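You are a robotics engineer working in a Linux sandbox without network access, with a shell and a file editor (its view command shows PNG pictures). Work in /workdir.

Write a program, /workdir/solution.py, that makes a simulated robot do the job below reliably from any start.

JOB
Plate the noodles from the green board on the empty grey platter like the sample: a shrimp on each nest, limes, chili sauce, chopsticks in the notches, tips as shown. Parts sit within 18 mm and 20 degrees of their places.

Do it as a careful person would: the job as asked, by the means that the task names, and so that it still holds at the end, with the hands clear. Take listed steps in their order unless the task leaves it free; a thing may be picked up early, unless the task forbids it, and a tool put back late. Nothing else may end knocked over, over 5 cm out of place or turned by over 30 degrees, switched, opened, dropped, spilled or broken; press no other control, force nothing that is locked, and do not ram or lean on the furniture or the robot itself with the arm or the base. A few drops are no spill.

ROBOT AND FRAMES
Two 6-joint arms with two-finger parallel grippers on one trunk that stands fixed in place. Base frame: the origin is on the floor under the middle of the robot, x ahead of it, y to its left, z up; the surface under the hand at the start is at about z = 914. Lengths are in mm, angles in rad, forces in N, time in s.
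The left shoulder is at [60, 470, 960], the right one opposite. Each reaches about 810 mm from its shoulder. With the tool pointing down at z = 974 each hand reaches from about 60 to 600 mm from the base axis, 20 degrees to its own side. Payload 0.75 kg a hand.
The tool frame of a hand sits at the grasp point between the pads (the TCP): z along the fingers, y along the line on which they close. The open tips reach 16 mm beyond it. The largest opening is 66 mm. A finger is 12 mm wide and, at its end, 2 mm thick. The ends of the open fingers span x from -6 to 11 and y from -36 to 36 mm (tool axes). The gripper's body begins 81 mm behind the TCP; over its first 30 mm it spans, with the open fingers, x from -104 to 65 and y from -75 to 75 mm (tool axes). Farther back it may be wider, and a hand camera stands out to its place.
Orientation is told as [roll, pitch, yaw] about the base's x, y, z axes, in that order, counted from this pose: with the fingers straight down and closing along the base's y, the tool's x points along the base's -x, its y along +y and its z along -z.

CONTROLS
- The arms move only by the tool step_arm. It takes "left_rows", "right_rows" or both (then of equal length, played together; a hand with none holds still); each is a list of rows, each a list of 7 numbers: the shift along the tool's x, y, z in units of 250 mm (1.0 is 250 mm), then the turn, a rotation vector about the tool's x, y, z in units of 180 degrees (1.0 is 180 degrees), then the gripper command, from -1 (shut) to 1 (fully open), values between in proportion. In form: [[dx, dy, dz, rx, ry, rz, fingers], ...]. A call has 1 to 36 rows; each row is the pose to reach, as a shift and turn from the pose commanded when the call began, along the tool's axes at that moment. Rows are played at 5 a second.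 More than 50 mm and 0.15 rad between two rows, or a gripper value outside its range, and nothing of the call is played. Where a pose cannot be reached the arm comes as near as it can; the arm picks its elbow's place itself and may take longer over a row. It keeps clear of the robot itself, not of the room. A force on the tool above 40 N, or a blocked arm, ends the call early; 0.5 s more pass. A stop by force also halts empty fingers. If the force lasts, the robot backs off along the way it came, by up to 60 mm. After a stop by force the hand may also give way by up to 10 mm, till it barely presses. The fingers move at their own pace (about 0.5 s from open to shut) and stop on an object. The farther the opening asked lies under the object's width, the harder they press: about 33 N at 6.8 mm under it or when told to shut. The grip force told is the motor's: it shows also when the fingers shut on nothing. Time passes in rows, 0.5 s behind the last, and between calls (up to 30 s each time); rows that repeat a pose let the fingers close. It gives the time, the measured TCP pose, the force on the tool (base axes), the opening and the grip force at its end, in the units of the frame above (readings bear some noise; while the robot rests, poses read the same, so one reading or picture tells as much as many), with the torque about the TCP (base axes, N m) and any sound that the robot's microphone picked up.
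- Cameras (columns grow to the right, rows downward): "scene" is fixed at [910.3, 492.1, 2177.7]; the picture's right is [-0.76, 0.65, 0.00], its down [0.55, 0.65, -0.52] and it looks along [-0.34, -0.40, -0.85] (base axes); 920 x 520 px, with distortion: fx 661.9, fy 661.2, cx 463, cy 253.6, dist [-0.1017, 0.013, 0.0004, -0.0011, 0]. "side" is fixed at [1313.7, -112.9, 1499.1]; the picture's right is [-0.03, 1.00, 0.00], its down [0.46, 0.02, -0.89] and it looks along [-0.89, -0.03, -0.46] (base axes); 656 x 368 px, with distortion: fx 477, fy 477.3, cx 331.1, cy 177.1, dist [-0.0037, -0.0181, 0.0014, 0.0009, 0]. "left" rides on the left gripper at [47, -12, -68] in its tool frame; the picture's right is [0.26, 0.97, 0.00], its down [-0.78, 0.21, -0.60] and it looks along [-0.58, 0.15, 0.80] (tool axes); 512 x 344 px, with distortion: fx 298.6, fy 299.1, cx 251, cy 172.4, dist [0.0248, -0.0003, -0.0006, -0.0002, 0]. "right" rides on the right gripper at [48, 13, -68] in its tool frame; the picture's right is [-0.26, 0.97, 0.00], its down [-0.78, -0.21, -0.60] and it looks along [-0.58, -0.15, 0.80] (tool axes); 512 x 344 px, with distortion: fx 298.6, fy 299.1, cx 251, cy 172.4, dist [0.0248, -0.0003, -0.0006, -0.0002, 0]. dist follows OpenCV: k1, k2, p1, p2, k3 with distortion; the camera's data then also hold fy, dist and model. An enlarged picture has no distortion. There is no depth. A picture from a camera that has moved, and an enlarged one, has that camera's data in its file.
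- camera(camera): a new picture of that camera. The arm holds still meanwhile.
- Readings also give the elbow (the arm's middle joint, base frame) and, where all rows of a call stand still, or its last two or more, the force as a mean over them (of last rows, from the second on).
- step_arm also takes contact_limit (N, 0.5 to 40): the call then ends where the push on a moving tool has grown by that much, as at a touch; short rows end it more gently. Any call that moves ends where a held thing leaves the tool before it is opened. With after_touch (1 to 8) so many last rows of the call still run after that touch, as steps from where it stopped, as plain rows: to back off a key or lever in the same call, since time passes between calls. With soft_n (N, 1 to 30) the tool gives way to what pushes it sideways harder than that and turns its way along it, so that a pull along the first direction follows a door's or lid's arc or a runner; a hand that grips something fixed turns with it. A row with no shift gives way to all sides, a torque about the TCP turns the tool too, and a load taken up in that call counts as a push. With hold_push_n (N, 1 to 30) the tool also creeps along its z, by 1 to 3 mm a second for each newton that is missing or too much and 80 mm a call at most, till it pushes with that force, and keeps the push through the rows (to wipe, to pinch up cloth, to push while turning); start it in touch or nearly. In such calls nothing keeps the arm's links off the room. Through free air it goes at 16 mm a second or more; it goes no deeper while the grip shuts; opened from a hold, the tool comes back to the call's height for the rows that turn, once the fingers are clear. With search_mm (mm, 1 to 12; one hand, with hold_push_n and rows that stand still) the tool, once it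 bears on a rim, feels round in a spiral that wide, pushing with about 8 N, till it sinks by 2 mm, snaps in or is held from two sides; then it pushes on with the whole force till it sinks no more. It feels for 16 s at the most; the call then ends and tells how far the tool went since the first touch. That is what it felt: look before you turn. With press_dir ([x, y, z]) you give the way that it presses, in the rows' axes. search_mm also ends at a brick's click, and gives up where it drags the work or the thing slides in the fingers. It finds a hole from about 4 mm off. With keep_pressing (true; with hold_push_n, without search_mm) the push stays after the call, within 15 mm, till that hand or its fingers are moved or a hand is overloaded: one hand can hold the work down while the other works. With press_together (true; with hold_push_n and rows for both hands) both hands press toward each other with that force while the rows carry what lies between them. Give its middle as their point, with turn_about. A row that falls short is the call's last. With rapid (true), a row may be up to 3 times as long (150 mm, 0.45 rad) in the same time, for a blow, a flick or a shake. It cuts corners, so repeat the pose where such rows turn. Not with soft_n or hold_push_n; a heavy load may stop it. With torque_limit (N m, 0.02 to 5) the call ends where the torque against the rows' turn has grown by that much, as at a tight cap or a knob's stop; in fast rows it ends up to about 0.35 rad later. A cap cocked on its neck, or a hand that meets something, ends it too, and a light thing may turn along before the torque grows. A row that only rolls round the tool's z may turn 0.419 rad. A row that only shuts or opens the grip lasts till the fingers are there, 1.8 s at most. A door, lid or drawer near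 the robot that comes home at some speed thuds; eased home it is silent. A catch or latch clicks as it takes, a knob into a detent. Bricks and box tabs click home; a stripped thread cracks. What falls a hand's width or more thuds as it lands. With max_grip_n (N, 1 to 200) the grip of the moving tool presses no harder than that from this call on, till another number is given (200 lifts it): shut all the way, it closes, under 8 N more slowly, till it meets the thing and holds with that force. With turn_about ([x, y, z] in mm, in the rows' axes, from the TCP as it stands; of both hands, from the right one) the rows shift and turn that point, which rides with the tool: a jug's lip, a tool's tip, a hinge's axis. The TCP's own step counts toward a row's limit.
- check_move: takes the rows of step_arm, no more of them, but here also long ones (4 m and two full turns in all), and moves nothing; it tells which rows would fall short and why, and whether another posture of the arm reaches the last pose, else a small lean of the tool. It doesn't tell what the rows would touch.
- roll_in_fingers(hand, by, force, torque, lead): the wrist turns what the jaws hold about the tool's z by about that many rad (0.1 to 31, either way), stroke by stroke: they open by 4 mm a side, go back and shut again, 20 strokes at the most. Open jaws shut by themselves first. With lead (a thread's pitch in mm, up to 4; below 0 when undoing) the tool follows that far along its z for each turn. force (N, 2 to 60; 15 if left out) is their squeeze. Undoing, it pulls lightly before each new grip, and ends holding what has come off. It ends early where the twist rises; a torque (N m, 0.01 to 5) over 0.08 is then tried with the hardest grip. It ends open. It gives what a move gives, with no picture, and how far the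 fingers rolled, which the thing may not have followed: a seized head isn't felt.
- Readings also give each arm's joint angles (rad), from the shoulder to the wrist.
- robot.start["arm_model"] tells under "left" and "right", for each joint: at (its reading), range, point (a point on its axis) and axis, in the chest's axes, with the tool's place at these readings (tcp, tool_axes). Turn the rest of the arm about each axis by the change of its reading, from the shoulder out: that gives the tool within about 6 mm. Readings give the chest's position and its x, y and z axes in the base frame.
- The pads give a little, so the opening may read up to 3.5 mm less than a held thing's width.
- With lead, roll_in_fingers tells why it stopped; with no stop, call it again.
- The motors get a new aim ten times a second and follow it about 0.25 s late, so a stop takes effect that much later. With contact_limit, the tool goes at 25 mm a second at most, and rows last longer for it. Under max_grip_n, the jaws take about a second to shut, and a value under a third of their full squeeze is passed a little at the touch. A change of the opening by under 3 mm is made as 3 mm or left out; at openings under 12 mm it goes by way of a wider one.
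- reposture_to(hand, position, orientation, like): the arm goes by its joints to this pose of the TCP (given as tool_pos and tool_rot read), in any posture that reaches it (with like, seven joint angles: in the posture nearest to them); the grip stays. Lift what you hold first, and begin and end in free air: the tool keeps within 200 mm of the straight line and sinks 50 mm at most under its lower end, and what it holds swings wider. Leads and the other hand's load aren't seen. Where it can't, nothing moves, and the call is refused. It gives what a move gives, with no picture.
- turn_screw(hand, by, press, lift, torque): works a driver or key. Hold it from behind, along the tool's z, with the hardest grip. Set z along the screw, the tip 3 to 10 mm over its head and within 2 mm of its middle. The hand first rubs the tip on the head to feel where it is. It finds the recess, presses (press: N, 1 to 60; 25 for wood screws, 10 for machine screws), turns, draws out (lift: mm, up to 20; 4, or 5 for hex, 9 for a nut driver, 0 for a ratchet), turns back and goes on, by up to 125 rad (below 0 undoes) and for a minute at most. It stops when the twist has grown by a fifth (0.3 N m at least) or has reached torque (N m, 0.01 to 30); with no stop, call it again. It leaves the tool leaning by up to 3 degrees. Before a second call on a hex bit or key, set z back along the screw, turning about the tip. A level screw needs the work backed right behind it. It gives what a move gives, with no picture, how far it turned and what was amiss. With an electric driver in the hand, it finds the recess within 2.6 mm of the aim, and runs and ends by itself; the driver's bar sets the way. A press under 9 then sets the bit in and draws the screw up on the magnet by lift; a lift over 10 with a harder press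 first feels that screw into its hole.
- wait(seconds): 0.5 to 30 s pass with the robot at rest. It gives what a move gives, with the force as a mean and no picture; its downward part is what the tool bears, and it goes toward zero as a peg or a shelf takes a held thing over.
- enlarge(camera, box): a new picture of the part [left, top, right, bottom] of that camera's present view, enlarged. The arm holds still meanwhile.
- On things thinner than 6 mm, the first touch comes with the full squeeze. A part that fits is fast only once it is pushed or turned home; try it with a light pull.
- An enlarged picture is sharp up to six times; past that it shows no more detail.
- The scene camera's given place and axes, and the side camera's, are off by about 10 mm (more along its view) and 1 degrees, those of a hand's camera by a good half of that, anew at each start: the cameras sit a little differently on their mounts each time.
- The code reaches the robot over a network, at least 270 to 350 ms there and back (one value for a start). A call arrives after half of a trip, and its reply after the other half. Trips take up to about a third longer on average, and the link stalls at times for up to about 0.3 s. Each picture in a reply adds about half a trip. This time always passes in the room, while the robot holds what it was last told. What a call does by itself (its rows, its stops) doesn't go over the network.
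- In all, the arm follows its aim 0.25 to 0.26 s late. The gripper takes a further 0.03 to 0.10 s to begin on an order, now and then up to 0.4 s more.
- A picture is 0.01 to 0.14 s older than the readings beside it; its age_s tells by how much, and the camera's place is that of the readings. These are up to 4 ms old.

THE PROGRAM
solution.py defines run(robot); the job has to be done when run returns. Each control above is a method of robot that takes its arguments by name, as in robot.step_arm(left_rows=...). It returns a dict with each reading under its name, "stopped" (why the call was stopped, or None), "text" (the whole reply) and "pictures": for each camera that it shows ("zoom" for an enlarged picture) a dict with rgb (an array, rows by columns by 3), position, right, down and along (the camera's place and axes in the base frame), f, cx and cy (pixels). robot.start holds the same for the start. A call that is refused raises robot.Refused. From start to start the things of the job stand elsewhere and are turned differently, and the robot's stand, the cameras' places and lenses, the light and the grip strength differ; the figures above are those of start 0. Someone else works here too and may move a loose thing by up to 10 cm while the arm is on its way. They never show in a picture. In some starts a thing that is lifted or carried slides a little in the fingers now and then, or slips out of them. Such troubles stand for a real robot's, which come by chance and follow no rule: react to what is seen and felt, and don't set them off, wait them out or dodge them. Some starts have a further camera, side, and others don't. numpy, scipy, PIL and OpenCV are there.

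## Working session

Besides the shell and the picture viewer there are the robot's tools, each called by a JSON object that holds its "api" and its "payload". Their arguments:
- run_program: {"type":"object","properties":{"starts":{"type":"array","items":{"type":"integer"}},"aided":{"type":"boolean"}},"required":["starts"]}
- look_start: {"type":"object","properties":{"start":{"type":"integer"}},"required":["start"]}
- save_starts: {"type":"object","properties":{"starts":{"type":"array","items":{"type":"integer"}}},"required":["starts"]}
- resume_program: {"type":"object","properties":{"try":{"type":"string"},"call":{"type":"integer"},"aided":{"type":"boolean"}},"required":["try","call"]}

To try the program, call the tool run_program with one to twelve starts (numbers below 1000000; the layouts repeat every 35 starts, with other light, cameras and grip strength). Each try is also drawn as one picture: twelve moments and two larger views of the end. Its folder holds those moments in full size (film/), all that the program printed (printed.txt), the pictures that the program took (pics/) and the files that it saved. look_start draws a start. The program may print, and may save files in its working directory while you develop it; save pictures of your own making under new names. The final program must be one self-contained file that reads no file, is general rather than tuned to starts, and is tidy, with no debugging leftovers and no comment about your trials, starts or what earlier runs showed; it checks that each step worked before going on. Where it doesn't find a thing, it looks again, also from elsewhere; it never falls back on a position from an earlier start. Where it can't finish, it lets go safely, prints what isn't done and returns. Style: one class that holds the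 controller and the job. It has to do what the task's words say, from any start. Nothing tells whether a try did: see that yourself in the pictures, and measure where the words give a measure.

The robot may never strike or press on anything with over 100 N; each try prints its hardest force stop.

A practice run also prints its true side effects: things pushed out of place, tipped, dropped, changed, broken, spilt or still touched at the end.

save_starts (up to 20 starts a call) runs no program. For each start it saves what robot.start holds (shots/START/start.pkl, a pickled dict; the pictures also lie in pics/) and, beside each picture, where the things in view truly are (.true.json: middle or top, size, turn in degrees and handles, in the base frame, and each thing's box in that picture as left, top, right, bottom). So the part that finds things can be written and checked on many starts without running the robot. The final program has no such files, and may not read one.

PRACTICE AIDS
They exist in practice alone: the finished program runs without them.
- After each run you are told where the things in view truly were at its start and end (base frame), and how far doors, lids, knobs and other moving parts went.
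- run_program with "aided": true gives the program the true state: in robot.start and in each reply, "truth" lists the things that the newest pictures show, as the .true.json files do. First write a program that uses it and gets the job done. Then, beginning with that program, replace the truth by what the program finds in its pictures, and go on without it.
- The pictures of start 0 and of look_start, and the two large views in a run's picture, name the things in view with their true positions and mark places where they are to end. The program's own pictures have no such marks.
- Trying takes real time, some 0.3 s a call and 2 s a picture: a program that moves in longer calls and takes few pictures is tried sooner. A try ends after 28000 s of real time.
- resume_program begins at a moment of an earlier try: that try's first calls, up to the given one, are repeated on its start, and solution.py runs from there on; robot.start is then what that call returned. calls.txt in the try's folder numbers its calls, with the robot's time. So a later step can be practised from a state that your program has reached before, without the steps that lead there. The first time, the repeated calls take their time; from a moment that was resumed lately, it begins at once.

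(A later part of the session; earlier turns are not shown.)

```bash
cd /workdir; cat src/a_base.py
```

```text
"""Plate noodle nests, shrimps, limes, chili sauce and chopsticks like the sample.

The outlines of the platter, the board and the fingers calibrate the cameras and the arms. Then the
program repeats one round until every place is filled: survey the counter, plan a grip for the next
part, check the part with the hand's camera, carry it over (by way of a free spot where one grip or
one arm does not do) and look at the result. Lengths are in mm and angles in rad.
"""
from itertools import islice, product
from types import SimpleNamespace as Record

import cv2
import numpy as np
from scipy.linalg import null_space
from scipy.spatial import ConvexHull
from scipy.spatial.transform import Rotation

# ------------------------------------------------------------------------------------------ geometry
# Poses are 4 x 4 matrices. These helpers also take stacks of them.

X, Y, Z = np.eye(3)
DOWN = np.diag([-1.0, 1.0, -1.0])
UPSIDE_DOWN = 2.6  # is what leans more than this


def turn(vector):
    vector = np.asarray(vector, float)
    return Rotation.from_rotvec(vector.reshape(-1, 3)).as_matrix().reshape(*vector.shape, 3)


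def about(axis, angle):
    return turn(np.multiply.outer(angle, axis))


def pose(rotation=np.eye(3), position=np.zeros(3)):
    result = np.zeros(np.broadcast_shapes(np.shape(rotation)[:-2], np.shape(position)[:-1]) + (4, 4))
    result[..., :3, :3], result[..., :3, 3], result[..., 3, 3] = rotation, position, 1
    return result


def inverse(frame):
    back = frame[..., :3, :3].swapaxes(-1, -2)
    return pose(back, -(back @ frame[..., :3, 3:])[..., 0])


def transform(frame, points):
    return points @ frame[..., :3, :3].swapaxes(-1, -2) + frame[..., None, :3, 3]


def twist(step):
    """The pose that six numbers give: a shift and a rotation vector."""
    return pose(turn(step[..., 3:]), step[..., :3])


def difference(start, end):
    """The twist that leads from one pose to another, in the axes of the first."""
    change = inverse(start) @ end
    vectors = Rotation.from_matrix(change[..., :3, :3].reshape(-1, 3, 3)).as_rotvec()
    return np.concatenate([change[..., :3, 3], vectors.reshape(*change.shape[:-2], 3)], -1)


def shifted(frame, shift):
    return pose(frame[..., :3, :3], frame[..., :3, 3] + shift)


def heading(frame):
    return np.arctan2(frame[..., 1, 0] - frame[..., 0, 1], frame[..., 0, 0] + frame[..., 1, 1])


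def lean(frame):
    return np.arccos(np.clip(frame[..., 2, 2], -1, 1))


def wrapped(angle):
    return (angle + np.pi) % (2 * np.pi) - np.pi


def grid(*axes):
    return np.stack(np.meshgrid(*axes, indexing='ij'), -1).reshape(-1, len(axes)).astype(float)


def unit(vectors):
    return vectors / np.linalg.norm(vectors, axis=-1, keepdims=True)


def lookup(image, pixels, mode=cv2.INTER_LINEAR):
    """The image's values at an array of (column, row) pairs."""
    flat = np.atleast_2d(pixels.reshape(-1, *pixels.shape[-2:])).astype(np.float32)
    values = cv2.remap(image, flat, None, mode, borderMode=cv2.BORDER_REPLICATE)
    return values.reshape(pixels.shape[:-1] + image.shape[2:])


# ------------------------------------------------------------------------------------------ the arms

SIDE = {'left': -1, 'right': 1}
UPPER_ARM, FOREARM, HAND = np.array([60.0, 0.0, 300.0]), 300.0, 199.7
JOINT_RANGE = np.array([[-2.0, -1.7, 0.46, -2.0, 0.2, -2.9], [2.0, 1.15, 3.0, 2.0, 2.1, 2.9]])  # for grips
JOINT_STOPS = np.array([[-3.0, -1.78, 0.3, -3.0, 0.1, -3.02], [3.0, 1.2, 3.08, 3.0, 2.17, 3.02]])  # for the way there
STRETCH = 601.0  # farthest that the wrist is taken from the shoulder
JOINT_SCATTER = np.radians([0.08, 0.13, 0.22, 0.09, 0.2, 0.14])  # of the places at which the joints come to rest
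MIDDLE = pose(position=np.array([400, 0, 950]))  # errors of the commanded pose are twists about this point
AIM_SPREAD, AIM_DRIFT = (np.diag(np.repeat(deviations, 3) ** 2) for deviations in ((7, 0.02), (0.4, 1e-4)))


def shoulder(hand):
    return np.array([60.0, -470.0 * SIDE[hand], 960.0])


def homeward(point):
    """The level vector from a point to the nearer shoulder."""
    return min(((shoulder(hand) - point) * (1, 1, 0) for hand in SIDE), key=np.linalg.norm)


def pointing(hand, spot, roll, tilt):
    """The axes of a tool over a spot that tilts away from its shoulder."""
    bearing = np.arctan2(*(spot[:2] - shoulder(hand)[:2])[::-1])
    return about(Z, bearing) @ about(Y, -tilt) @ DOWN @ about(Z, roll)


def tool_of(hand, joints):
    """Forward kinematics. All joints turn about +z or +y here, on both arms."""
    frame = pose(position=shoulder(hand))
    links = (0 * Z, 0 * Z, UPPER_ARM, FOREARM * Z, 0 * Z, 0 * Z)
    for k, (axis, link) in enumerate(zip((Z, Y, Y, Z, Y, Z), links)):
        frame = frame @ pose(about(axis, joints[..., k]), link)
    return frame @ pose(position=HAND * Z)


def wrist_of(hand, tool):
    return tool[..., :3, 3] - HAND * tool[..., :3, 2] - shoulder(hand)


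def joints_of(hand, tool):
    """Inverse kinematics, elbow up."""
    wrist, upper = wrist_of(hand, tool), np.linalg.norm(UPPER_ARM)
    span = np.clip(np.linalg.norm(wrist, axis=-1), 20, upper + FOREARM - 0.01)
    bearing = np.arctan2(wrist[..., 1], wrist[..., 0])
    rise = np.arctan2(wrist[..., 2], np.hypot(wrist[..., 0], wrist[..., 1]))
    rise = rise + np.arccos((upper ** 2 + span ** 2 - FOREARM ** 2) / (2 * upper * span))
    bend = np.arccos((span ** 2 - upper ** 2 - FOREARM ** 2) / (2 * upper * FOREARM))
    lift, pitch = np.arctan2(UPPER_ARM[2], UPPER_ARM[0]) - rise, np.pi / 2 - rise + bend
    rest = about(Y, -pitch) @ about(Z, -bearing) @ tool[..., :3, :3]
    return np.stack([bearing, lift, pitch - lift, np.arctan2(rest[..., 1, 2], rest[..., 0, 2]), lean(rest),
                     np.arctan2(rest[..., 2, 1], -rest[..., 2, 0])], -1)


def slack(hand, joints):
    """How far each joint sags under the arm's weight, and how far friction holds it off that place."""
    out = np.hypot(*wrist_of(hand, tool_of(hand, joints))[:2]) / 1000 - 0.5
    return (np.radians([0, 1.25 + 2.52 * out, 0.48, 0, 0.06, 0]),
            np.radians([0.14, max(0.83 + 1.81 * out, 0.2), 0.35, 0.11, 0.15, 0.15]))


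def in_rows(hand, start, end):
    """The way between two sets of joint angles, in steps that are short enough for a row."""
    for count in range(1, 200):
        joints = np.linspace(start, end, count + 1)
        steps = difference(tool_of(hand, joints[:-1]), tool_of(hand, joints[1:]))
        if (np.linalg.norm(steps.reshape(-1, 2, 3), axis=2) < (47, 0.14)).all():
            break
    return joints[1:]


# ------------------------------------------------------------------------------------------ shapes


def solid(pieces, spacing, part=lambda points, normals: np.zeros(len(points), int)):
    """A shape made of convex pieces, with evenly spread points on its surface, each in a part of it."""
    hulls, rng, samples = [ConvexHull(piece) for piece in pieces], np.random.default_rng(0), []
    for hull in hulls:
        corners = hull.points[hull.simplices]
        areas = np.linalg.norm(np.cross(corners[:, 1] - corners[:, 0], corners[:, 2] - corners[:, 0]), axis=1)
        faces = rng.choice(len(areas), int(20 * hull.area / spacing ** 2) + 1, p=areas / areas.sum())
        points = np.einsum('nk,nkd->nd', rng.dirichlet(np.ones(3), len(faces)), corners[faces])
        depth = np.min([(points @ other.equations[:, :3].T + other.equations[:, 3]).max(1) for other in hulls], 0)
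        samples.append(np.c_[points, hull.equations[faces, :3]][depth > -0.1])
    samples = np.vstack(samples)
    cells = np.c_[np.round(samples[:, :3] / spacing), np.round(samples[:, 3:] * 0.75)]
    _, cell, counts = np.unique(cells, axis=0, return_inverse=True, return_counts=True)
    means = np.stack([np.bincount(cell.ravel(), column) for column in samples.T], 1) / counts[:, None]
    points, normals = means[counts > 2, :3], unit(means[counts > 2, 3:])
    corners = np.vstack([hull.points[hull.vertices] for hull in hulls])
    corners = corners[np.unique(np.round(corners / spacing * 1.5), axis=0, return_index=True)[1]]
    return Record(pieces=pieces, planes=[hull.equations for hull in hulls], points=points, normals=normals,
                  areas=counts[counts > 2] * spacing ** 2 / 20, parts=part(points, normals),
                  skin=np.vstack([points, corners]))


def lathe(radii, heights):
    angles = np.linspace(0, 2 * np.pi, 28, endpoint=False)
    return np.vstack([np.c_[r * np.cos(angles), r * np.sin(angles), 0 * angles + z] for r, z in zip(radii, heights)])


def ball(x, y, z, radius):
    return lathe(radius * np.sin(np.linspace(0.2, 2.94, 8)), radius * np.cos(np.linspace(0.2, 2.94, 8)))[::2] + (x, y, z)


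def lime_shape():
    """A 60 degree wedge that lies on a cut face, with its edge along x and its skin toward +y."""
    along, across = grid(np.linspace(0, np.pi, 17), np.linspace(0, np.pi / 3, 6)).T
    points = np.c_[27 * np.cos(along), 24.4 * np.sin(along) * np.cos(across), 24.4 * np.sin(along) * np.sin(across)]
    return solid([points - (0, 12.3, 10.4)], 3.5, lambda points, normals: (normals[:, 1] > 0.05).astype(int))


def shrimp_shape():
    """A curl that is open toward -y, with its head at +x."""
    joints = [ball(*row) for row in ((15.5, 2.3, 1, 8), (9.6, 8.8, 1, 8.8), (1.3, 12, 1, 8.7), (-8.7, 9.8, 0.8, 7.7),
                                     (-14.2, 3.3, 0.5, 7.2), (-16, -4, 0.5, 5.5), (-14.2, -12.4, 0.5, 3.8))]
    tail = np.vstack([ball(-12.7, -14, 0.7, 4.7), ball(-11.4, -19.6, 0.7, 3.3), ball(-6.4, -12.2, 1, 2.4)])
    return solid([np.vstack(pair) for pair in zip(joints, joints[1:])] + [tail], 3.5,
                 lambda points, normals: (points[:, 1] < -11).astype(int))


def stick_shape():
    """A square chopstick along y, with its bare tip at +y. It lies as level as an even bar."""
    lengths = np.linspace(-110, 110, 23)
    halves = np.interp(lengths, (-110, 60, 110), (3.7, 2.85, 2.15))
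    shape = solid([np.vstack([grid((-h, h), (y,), (-h, h)) for y, h in zip(lengths, halves)])], 4,
                  lambda points, normals: (points[:, 1] > 60).astype(int))
    shape.skin = grid((-3.7, 3.7), np.linspace(-110, 110, 56), (-4, 4))
    return shape


def board_shape():
    rounding = ball(0, 0, 0, 3.5)
    return solid([np.vstack([rounding + corner for corner in grid((-167, 167), (-121.7, 121.7), (3.5, 6.5))])], 40)


COUNTER = 914.0
FINGER = np.vstack([grid((-2.1, 7.8), (0, 1.8), (16,)), grid((-25, 24), (6.3,), (-48,)), grid((-13, 20.6), (29.8,), (-48,))])
FINGERS = {side: solid([FINGER * (1, side, 1)], 5) for side in (1, -1)}
TRAYS = {'platter': solid([grid((-160.2, 160.2), (-85, 85), (16.8, 17))], 40), 'board': board_shape()}
TRAY_SIZE = {'platter': (320, 170), 'board': (340, 250)}
PLATTER_FLOOR, PLATTER_RIM, NOTCH_FLOOR, NOTCHES = 6.0, 18.0, 13.0, (108.0, 134.0)
BOARD_TOP, REST_TOP = 10.0, 24.0
STICK_SEATS = COUNTER + 4 + np.array([NOTCH_FLOOR, REST_TOP])

# Each kind of part: its number, its shape about its middle, half its height, whether it is round, and for
< truncated lines 268-311 >
...22, 0.94), -0.07),
    ('blue', 0.22, (-0.31, -0.48, -0.50, -1.17), (0.096, 0.090, 0.27, 0.47), 0.39),
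    ('blue', 0.28, (-0.57, -0.48, -0.73, -2.49), (0.156, 0.062, 0.21, 0.80), 0.49),
    ('red', 0.71, (0.50, -0.11, -0.68, -1.46), (0.185, 0.166, 0.29, 0.76), 0.41),
    ('red', 0.29, (0.81, -0.15, -1.41, -0.88), (0.163, 0.089, 0.36, 0.59), 0.34),
    ('red', 0.12, (0.18, -0.32, -0.15, -3.20), (0.130, 0.045, 0.35, 1.00), 0.40),
)
SURFACES = {'counter': (0, 0, 0), 'board': (-0.40, -0.16, -0.52), 'platter': (-0.19, -0.38, -0.22)}
NEUTRAL = 0.4  # evidence that speaks neither for a part nor against it


def rays_of(view, pixels):
    return np.concatenate([(pixels - view.centre) / view.f, np.ones_like(pixels[..., :1])], -1)


def project(view, points):
    """Pixels of points that are given in the camera's frame."""
    return points[..., :2] / np.maximum(points[..., 2:], 1e-3) * view.f + view.centre


def white_balance(features, earlier):
    """The counter's colour: the offset that best explains these pixels as counter, board or platter.

    A camera keeps its cast, so after a few pictures it is sought only close to the earlier ones.
    """
    offsets = features[:, None] - np.array(list(SURFACES.values()))
    white = usual = np.median(earlier, 0) if earlier else np.array([0.2, 0.35, 5.0])
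    for width in (0.12, 0.08, 0.05, 0.04, 0.03, 0.03) if len(earlier) < 5 else (0.02, 0.02, 0.02):
        weights = np.exp(-0.5 * (((offsets - white) / (width, width, 0.3)) ** 2).sum(-1))
        white = (np.einsum('nk,nkc->c', weights, offsets) + 10 * usual) / (weights.sum() + 10)
    return white


def camera_pose(picture):
    axes = np.array([picture[name] for name in ('right', 'down', 'along')]).T
    return pose(Rotation.from_matrix(axes).as_matrix(), picture['position'])


def develop(picture, whites):
    """A picture without distortion, with its features and the chance of each colour at each pixel."""
    rgb, f, centre = picture['rgb'], picture['f'], np.array([picture['cx'], picture['cy']])
    height, width = rgb.shape[:2]
    lens, ideal = ([[f, 0, centre[0]], [0, fy, centre[1]], [0, 0, 1]] for fy in (picture.get('fy', f), f))
    source = cv2.initUndistortRectifyMap(np.array(lens), np.array(picture.get('dist', [0.0] * 5)), None,
                                         np.array(ideal), (width, height), cv2.CV_32FC2)[0]
    view = Record(f=f, centre=centre, told=camera_pose(picture),
                  hidden=((source < 2) | (source > (width - 3, height - 3))).any(-1))
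    logs = np.log(cv2.GaussianBlur(lookup(rgb.astype(np.float32), source), (0, 0), 0.9) + 6)
    colour = np.dstack([logs[..., 0] - logs[..., 1], logs[..., 1] - logs[..., 2], logs[..., 1]])
    rays = rays_of(view, np.indices((width, height)).T.astype(np.float32)) @ view.told[:3, :3].T
    above = view.told[2, 3] - COUNTER - 10
    spots = view.told[:2, 3] + above * rays[::8, ::8, :2] / np.maximum(-rays[::8, ::8, 2:], 1e-3)
    view.white = white_balance(colour[::8, ::8][(np.abs(spots - (450, 150)) < (170, 650)).all(-1)], whites)
    colour -= view.white.astype(np.float32)
    slope = sum(gain * cv2.Sobel(colour[..., k], -1, d, 1 - d, scale=1 / 8) ** 2
                for k, gain in ((0, 9), (2, 1)) for d in (0, 1))
    scale = f / above * np.maximum(-rays[..., 2], 0.6)
    texture = np.log(cv2.medianBlur(np.sqrt(slope), 5) * np.sqrt(scale).astype(np.float32) + 0.004)
    channels, view.chance = [*cv2.split(colour), texture], {}
    for name, weight, means, deviations, link in COLOURS:
        a, b, light, rough = ((channel - m) / d for channel, m, d in zip(channels, means, deviations))
        distance = (a - link * b) ** 2 / (1 - link ** 2) + b * b + light * light + rough * rough
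        peak = float(weight / np.prod(deviations) / np.sqrt(1 - link ** 2))
        view.chance[name] = view.chance.get(name, 0) + peak * np.exp(-0.5 * np.minimum(distance, 80))
    total = sum(view.chance.values()) + 0.003
    view.chance = {name: density / total for name, density in view.chance.items()}
    view.colour, view.black = colour * np.array([1, 1, 0.5], np.float32), logs.max(-1) < 3
    return view


def silhouette(view, shape, placed, margin=0):
    """The pixels that a shape covers; placed is its pose in the camera's frame."""
    mask = np.zeros(view.hidden.shape, np.uint8)
    for piece in shape.pieces:
        points = transform(placed, piece)
        if (points[:, 2] > 8).sum() > 2:
            hull = cv2.convexHull(np.round(8 * project(view, points[points[:, 2] > 8])).astype(np.int32))
            cv2.fillConvexPoly(mask, hull, 1, shift=3)
            if margin:
                cv2.polylines(mask, [hull], True, 1, 2 * margin, shift=3)
    return mask > 0


def outline(view, shape, placed, hidden, spacing):
    """Points along the visible outline of a shape, in its own frame, and their outward normals in the picture."""
    eye, points, normals = inverse(placed)[:3, 3], [], []
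    for piece, planes in zip(shape.pieces, shape.planes):
        axis, rays = -planes[np.argmax(planes @ np.append(eye, 1)), :3], piece - eye
        flat = rays @ null_space([axis]) / np.maximum(rays @ axis, 1e-3)[:, None]
        corners = piece[cv2.convexHull(flat.astype(np.float32), returnPoints=False)[:, 0]]
        sides = np.roll(corners, -1, 0) - corners
        across = np.cross(sides, unit(corners + sides / 2 - eye))
        ends = np.append(0, np.cumsum(np.linalg.norm(across, axis=1)))
        side, share = np.divmod(np.interp(np.arange(spacing / 2, ends[-1], spacing), ends, np.arange(len(ends))), 1)
        side = side.astype(int)
        points.append(corners[side] + share[:, None] * sides[side])
        normals.append(across[side] * np.sign((across[side] * (points[-1] - piece.mean(0))).sum(1))[:, None])
    points, normals = np.vstack(points), unit(np.vstack(normals) @ placed[:2, :3].T)
    seen = transform(placed, points)
    if len(shape.pieces) > 1:
        hidden = hidden | silhouette(view, shape, placed)
    covered = lookup(hidden.view(np.uint8), project(view, seen) + 2 * normals, cv2.INTER_NEAREST)
    keep = (seen[:, 2] > 10) & (covered == 0)
    return points[keep], normals[keep]


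def find_edges(view, evidence, pixels, normals, reach, band):
    """Along each normal, the offset to the colour step where the evidence ends, and how clear that is (0 to 1)."""
    offsets = np.arange(-reach - band - 2, reach + band + 3)
    lines, at = pixels[:, None] + offsets[:, None] * normals[:, None], np.arange(band + 2, len(offsets) - band - 2)
    colour, sums = lookup(view.colour, lines), np.cumsum(lookup(evidence, lines), 1)
    step = np.linalg.norm(colour[:, at + 1] + colour[:, at + 2] - colour[:, at - 1] - colour[:, at - 2], axis=2) / 2
    ending = (sums[:, at - 2] - sums[:, at - 2 - band] - sums[:, at + 1 + band] + sums[:, at + 1]) / band
    peak = np.pad((step[:, 1:-1] >= step[:, :-2]) & (step[:, 1:-1] > step[:, 2:]), ((0, 0), (1, 1)))
    peak &= lookup(view.hidden.view(np.uint8), lines[:, at], cv2.INTER_NEAREST) == 0
    clear = peak * np.minimum(step / 0.15, 1) * np.clip(1.5 * ending, 0.1, 1)
    best = ((clear + 0.2 * peak * step) * np.exp(-(offsets[at] / reach) ** 2)).argmax(1).clip(1, len(at) - 2)
    before, top, after = (step[np.arange(len(best)), best + k] for k in (-1, 0, 1))
    fine = np.clip(0.5 * (before - after) / np.minimum(before - 2 * top + after, -1e-6), -1, 1)
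    return offsets[at][best] + fine, clear[np.arange(len(best)), best]


def fit_outlines(sights, mean, spread, reaches):
    """Update a Gaussian estimate so that shapes lie on their outlines in pictures. Gives its new mean and covariance.

    A sight has a view, a shape, its evidence picture, a mask of what hides it, a spacing, and place: the shape's
    pose in the camera's frame for a state. It gets share: how much of its outline was found (nan if none is in view).
    """
    state, prior = mean.copy(), np.linalg.inv(spread)
    slopes = [difference(sight.place(mean), sight.place(mean + 1e-5 * np.eye(len(mean)))) / 1e-5 for sight in sights]
    for reach in reaches:
        information, pull = prior.copy(), prior @ (mean - state)
        for sight, slope in zip(sights, slopes):
            view, placed, sight.share = sight.view, sight.place(state), np.nan
            points, normals = outline(view, sight.shape, placed, sight.hidden, sight.spacing)
            if len(points) < 8:
                continue
            seen = transform(placed, points)
            scale = view.f / seen[:, 2]
            pixel_reach = int(np.clip(reach * np.median(scale), 3, 90))
            offsets, clear = find_edges(view, sight.evidence, project(view, seen), normals, pixel_reach,
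                                        int(np.clip(2 * np.median(scale), 2, 6)))
            push = np.c_[normals, -(normals * seen[:, :2]).sum(1) / seen[:, 2]] @ placed[:3, :3] * scale[:, None]
            jacobian = np.c_[push, np.cross(points, push)] @ slope.T
            noise = max(pixel_reach / 3, 0.9)
            weights = clear / (1 + (offsets / noise) ** 2)
            sight.share = np.mean(weights > 0.25)
            sight.debug = points, normals, offsets / scale, clear
            weights = weights / noise ** 2 / max(3, len(points) / 25)
            information += jacobian.T @ (weights[:, None] * jacobian)
            pull += jacobian.T @ (weights * offsets)
        state += np.linalg.solve(information, pull)
    return state, np.linalg.inv(information)


def evidence_for(view, kind, hidden):
    """One picture for each part of the kind's surface."""
    layers = np.dstack([sum(gain * view.chance[name] for name, gain in look.items()) for look in KINDS[kind].looks])
    layers[hidden] = NEUTRAL
    return layers


def agreement(view, kind, evidence, placed):
    """For poses in the camera's frame: the area (square pixels) that speaks for the part, and its whole area."""
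    shape = KINDS[kind].shape
    seen = transform(placed.astype(np.float32), shape.points.astype(np.float32))
    facing = -np.einsum('...d,...d', seen, shape.normals @ placed[..., :3, :3].swapaxes(-1, -2))
    areas = np.maximum(facing, 0) * shape.areas * view.f ** 2 / np.maximum(seen[..., 2], 50) ** 3
    found = lookup(evidence, project(view, seen))[..., np.arange(len(shape.parts)), shape.parts]
    return (areas * (found - NEUTRAL)).sum(-1), areas.sum(-1)


def climb(judge, starts, spread, rounds, rng):
    """Random search from each start; gives the results, best first. judge gives corrected poses and their values."""
    best, top = judge(starts)
    for k in range(rounds):
        steps = rng.normal(size=(len(best), 40, 6)) * rng.uniform(0, 1.4, (len(best), 40, 6)) * spread * 0.78 ** k
        tried, values = judge(pose(best[:, None, :3, :3] @ turn(steps[..., 3:]), best[:, None, :3, 3] + steps[..., :3]))
        rows, winners = np.arange(len(best)), values.argmax(1)
        better = values[rows, winners] > top
        best[better], top[better] = tried[rows, winners][better], values[rows, winners][better]
    return best[np.argsort(-top)]


# ------------------------------------------------------------------------------------------ the counter from above

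MAP_ORIGIN, MAP_SIZE = np.array([200.0, -480.0]), (600, 1180)  # one pixel is one mm
COUNTER_DEPTH = 425.0  # from the front edge to the stove
STOVE_TOP = 120.0  # height allowed for the stove and what stands on it
SAMPLE_PROFILE = (14, 16, 44, 46), (0, 65, 65, 105)  # the sample may stand this far right of the platter, this high


def relief(name):
    """Heights of a tray over the counter, in a picture about its middle with two pixels to the mm."""
    u, v = np.meshgrid(np.arange(-360, 361) / 2, np.arange(-270, 271) / 2)
    length, width = TRAY_SIZE[name]
    if name == 'board':
        rests = (np.abs(np.abs(u + 40) - 65) < 6) & (np.abs(v + 73) < 37)
        heights = np.where(rests, REST_TOP, BOARD_TOP)
    else:
        notch = np.clip(PLATTER_RIM + 2 * (np.abs(u[..., None] - NOTCHES).min(-1) - 7.5), NOTCH_FLOOR, PLATTER_RIM)
        heights = np.where((np.abs(u) < length / 2 - 6) & (np.abs(v) < width / 2 - 6), PLATTER_FLOOR, notch)
    return np.where((np.abs(u) <= length / 2) & (np.abs(v) <= width / 2), heights, 0).astype(np.float32)


RELIEFS = {name: relief(name) for name in TRAYS}


def height_at(heights, points):
    return lookup(heights, points[..., :2] - MAP_ORIGIN, cv2.INTER_NEAREST)


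def lowered(shape, poses, heights):
    """The poses moved up or down until the shape just touches the ground."""
    points = transform(poses, shape.skin)
    return shifted(poses, (height_at(heights, points) - points[..., 2]).max(-1)[..., None] * Z)


def wobble(shape, poses, heights):
    """How far a shape that touches the ground would sink by tipping over a little."""
    points = transform(poses, shape.skin)
    gaps, arms = points[..., 2] - height_at(heights, points), 0.15 * (points - poses[..., None, :3, 3])
    sinks = [(gaps - arms @ way).min(-1) for way in about(Z, np.arange(8) * np.pi / 4) @ X]
    return np.maximum(np.max(sinks, 0), 0)


def seated(kind, poses):
    """Whether a part is a chopstick at the height of the notches or of the rests."""
    return (kind == 'stick') & (np.abs(poses[..., 2, 3, None] - STICK_SEATS).min(-1) < 1)


def levelled(shape, frame, heights):
    """The pose in which a shape lies level on the ground, at this place and heading."""
    way_up = DOWN if lean(frame) > UPSIDE_DOWN else np.eye(3)
    return lowered(shape, pose(about(Z, heading(frame @ pose(way_up))) @ way_up, frame[:3, 3]), heights)


def wrong_way_up(thing):
    return bool(thing.overturned or lean(thing.pose) > UPSIDE_DOWN)


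def with_things(heights, things, margin=0):
    """The height map with these things standing on it, each wider by a margin."""
    pieces = [transform(thing.pose, piece) for thing in things for piece in KINDS[thing.kind].shape.pieces]
    tops = np.zeros_like(heights)
    for points in sorted(pieces, key=lambda points: points[:, 2].max()):
        hull, top = cv2.convexHull(np.round(points[:, :2] - MAP_ORIGIN).astype(np.int32)), float(points[:, 2].max())
        cv2.polylines(cv2.fillConvexPoly(tops, hull, top), [hull], True, top, max(2 * margin, 1))
    return np.maximum(heights, tops)


def grown(heights, margin):
    """The height map with all that stands out made wider by a margin."""
    square = cv2.dilate(heights, np.ones((margin // 2 * 2 + 1,) * 2, np.uint8))
    return cv2.dilate(square, cv2.getStructuringElement(cv2.MORPH_CROSS, (3, 3)), iterations=margin - margin // 2)


def from_above(view, image, height, step):
    """A picture laid on the map at a height (one number, or a map with that step)."""
    spots = grid(np.arange(0, MAP_SIZE[1], step), np.arange(0, MAP_SIZE[0], step))[:, ::-1] + MAP_ORIGIN
    spots = spots.reshape(-1, len(range(0, MAP_SIZE[0], step)), 2)
    points = np.dstack([spots, np.broadcast_to(height, spots.shape[:2])])
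    return lookup(image, project(view, transform(inverse(view.pose), points))), spots
```

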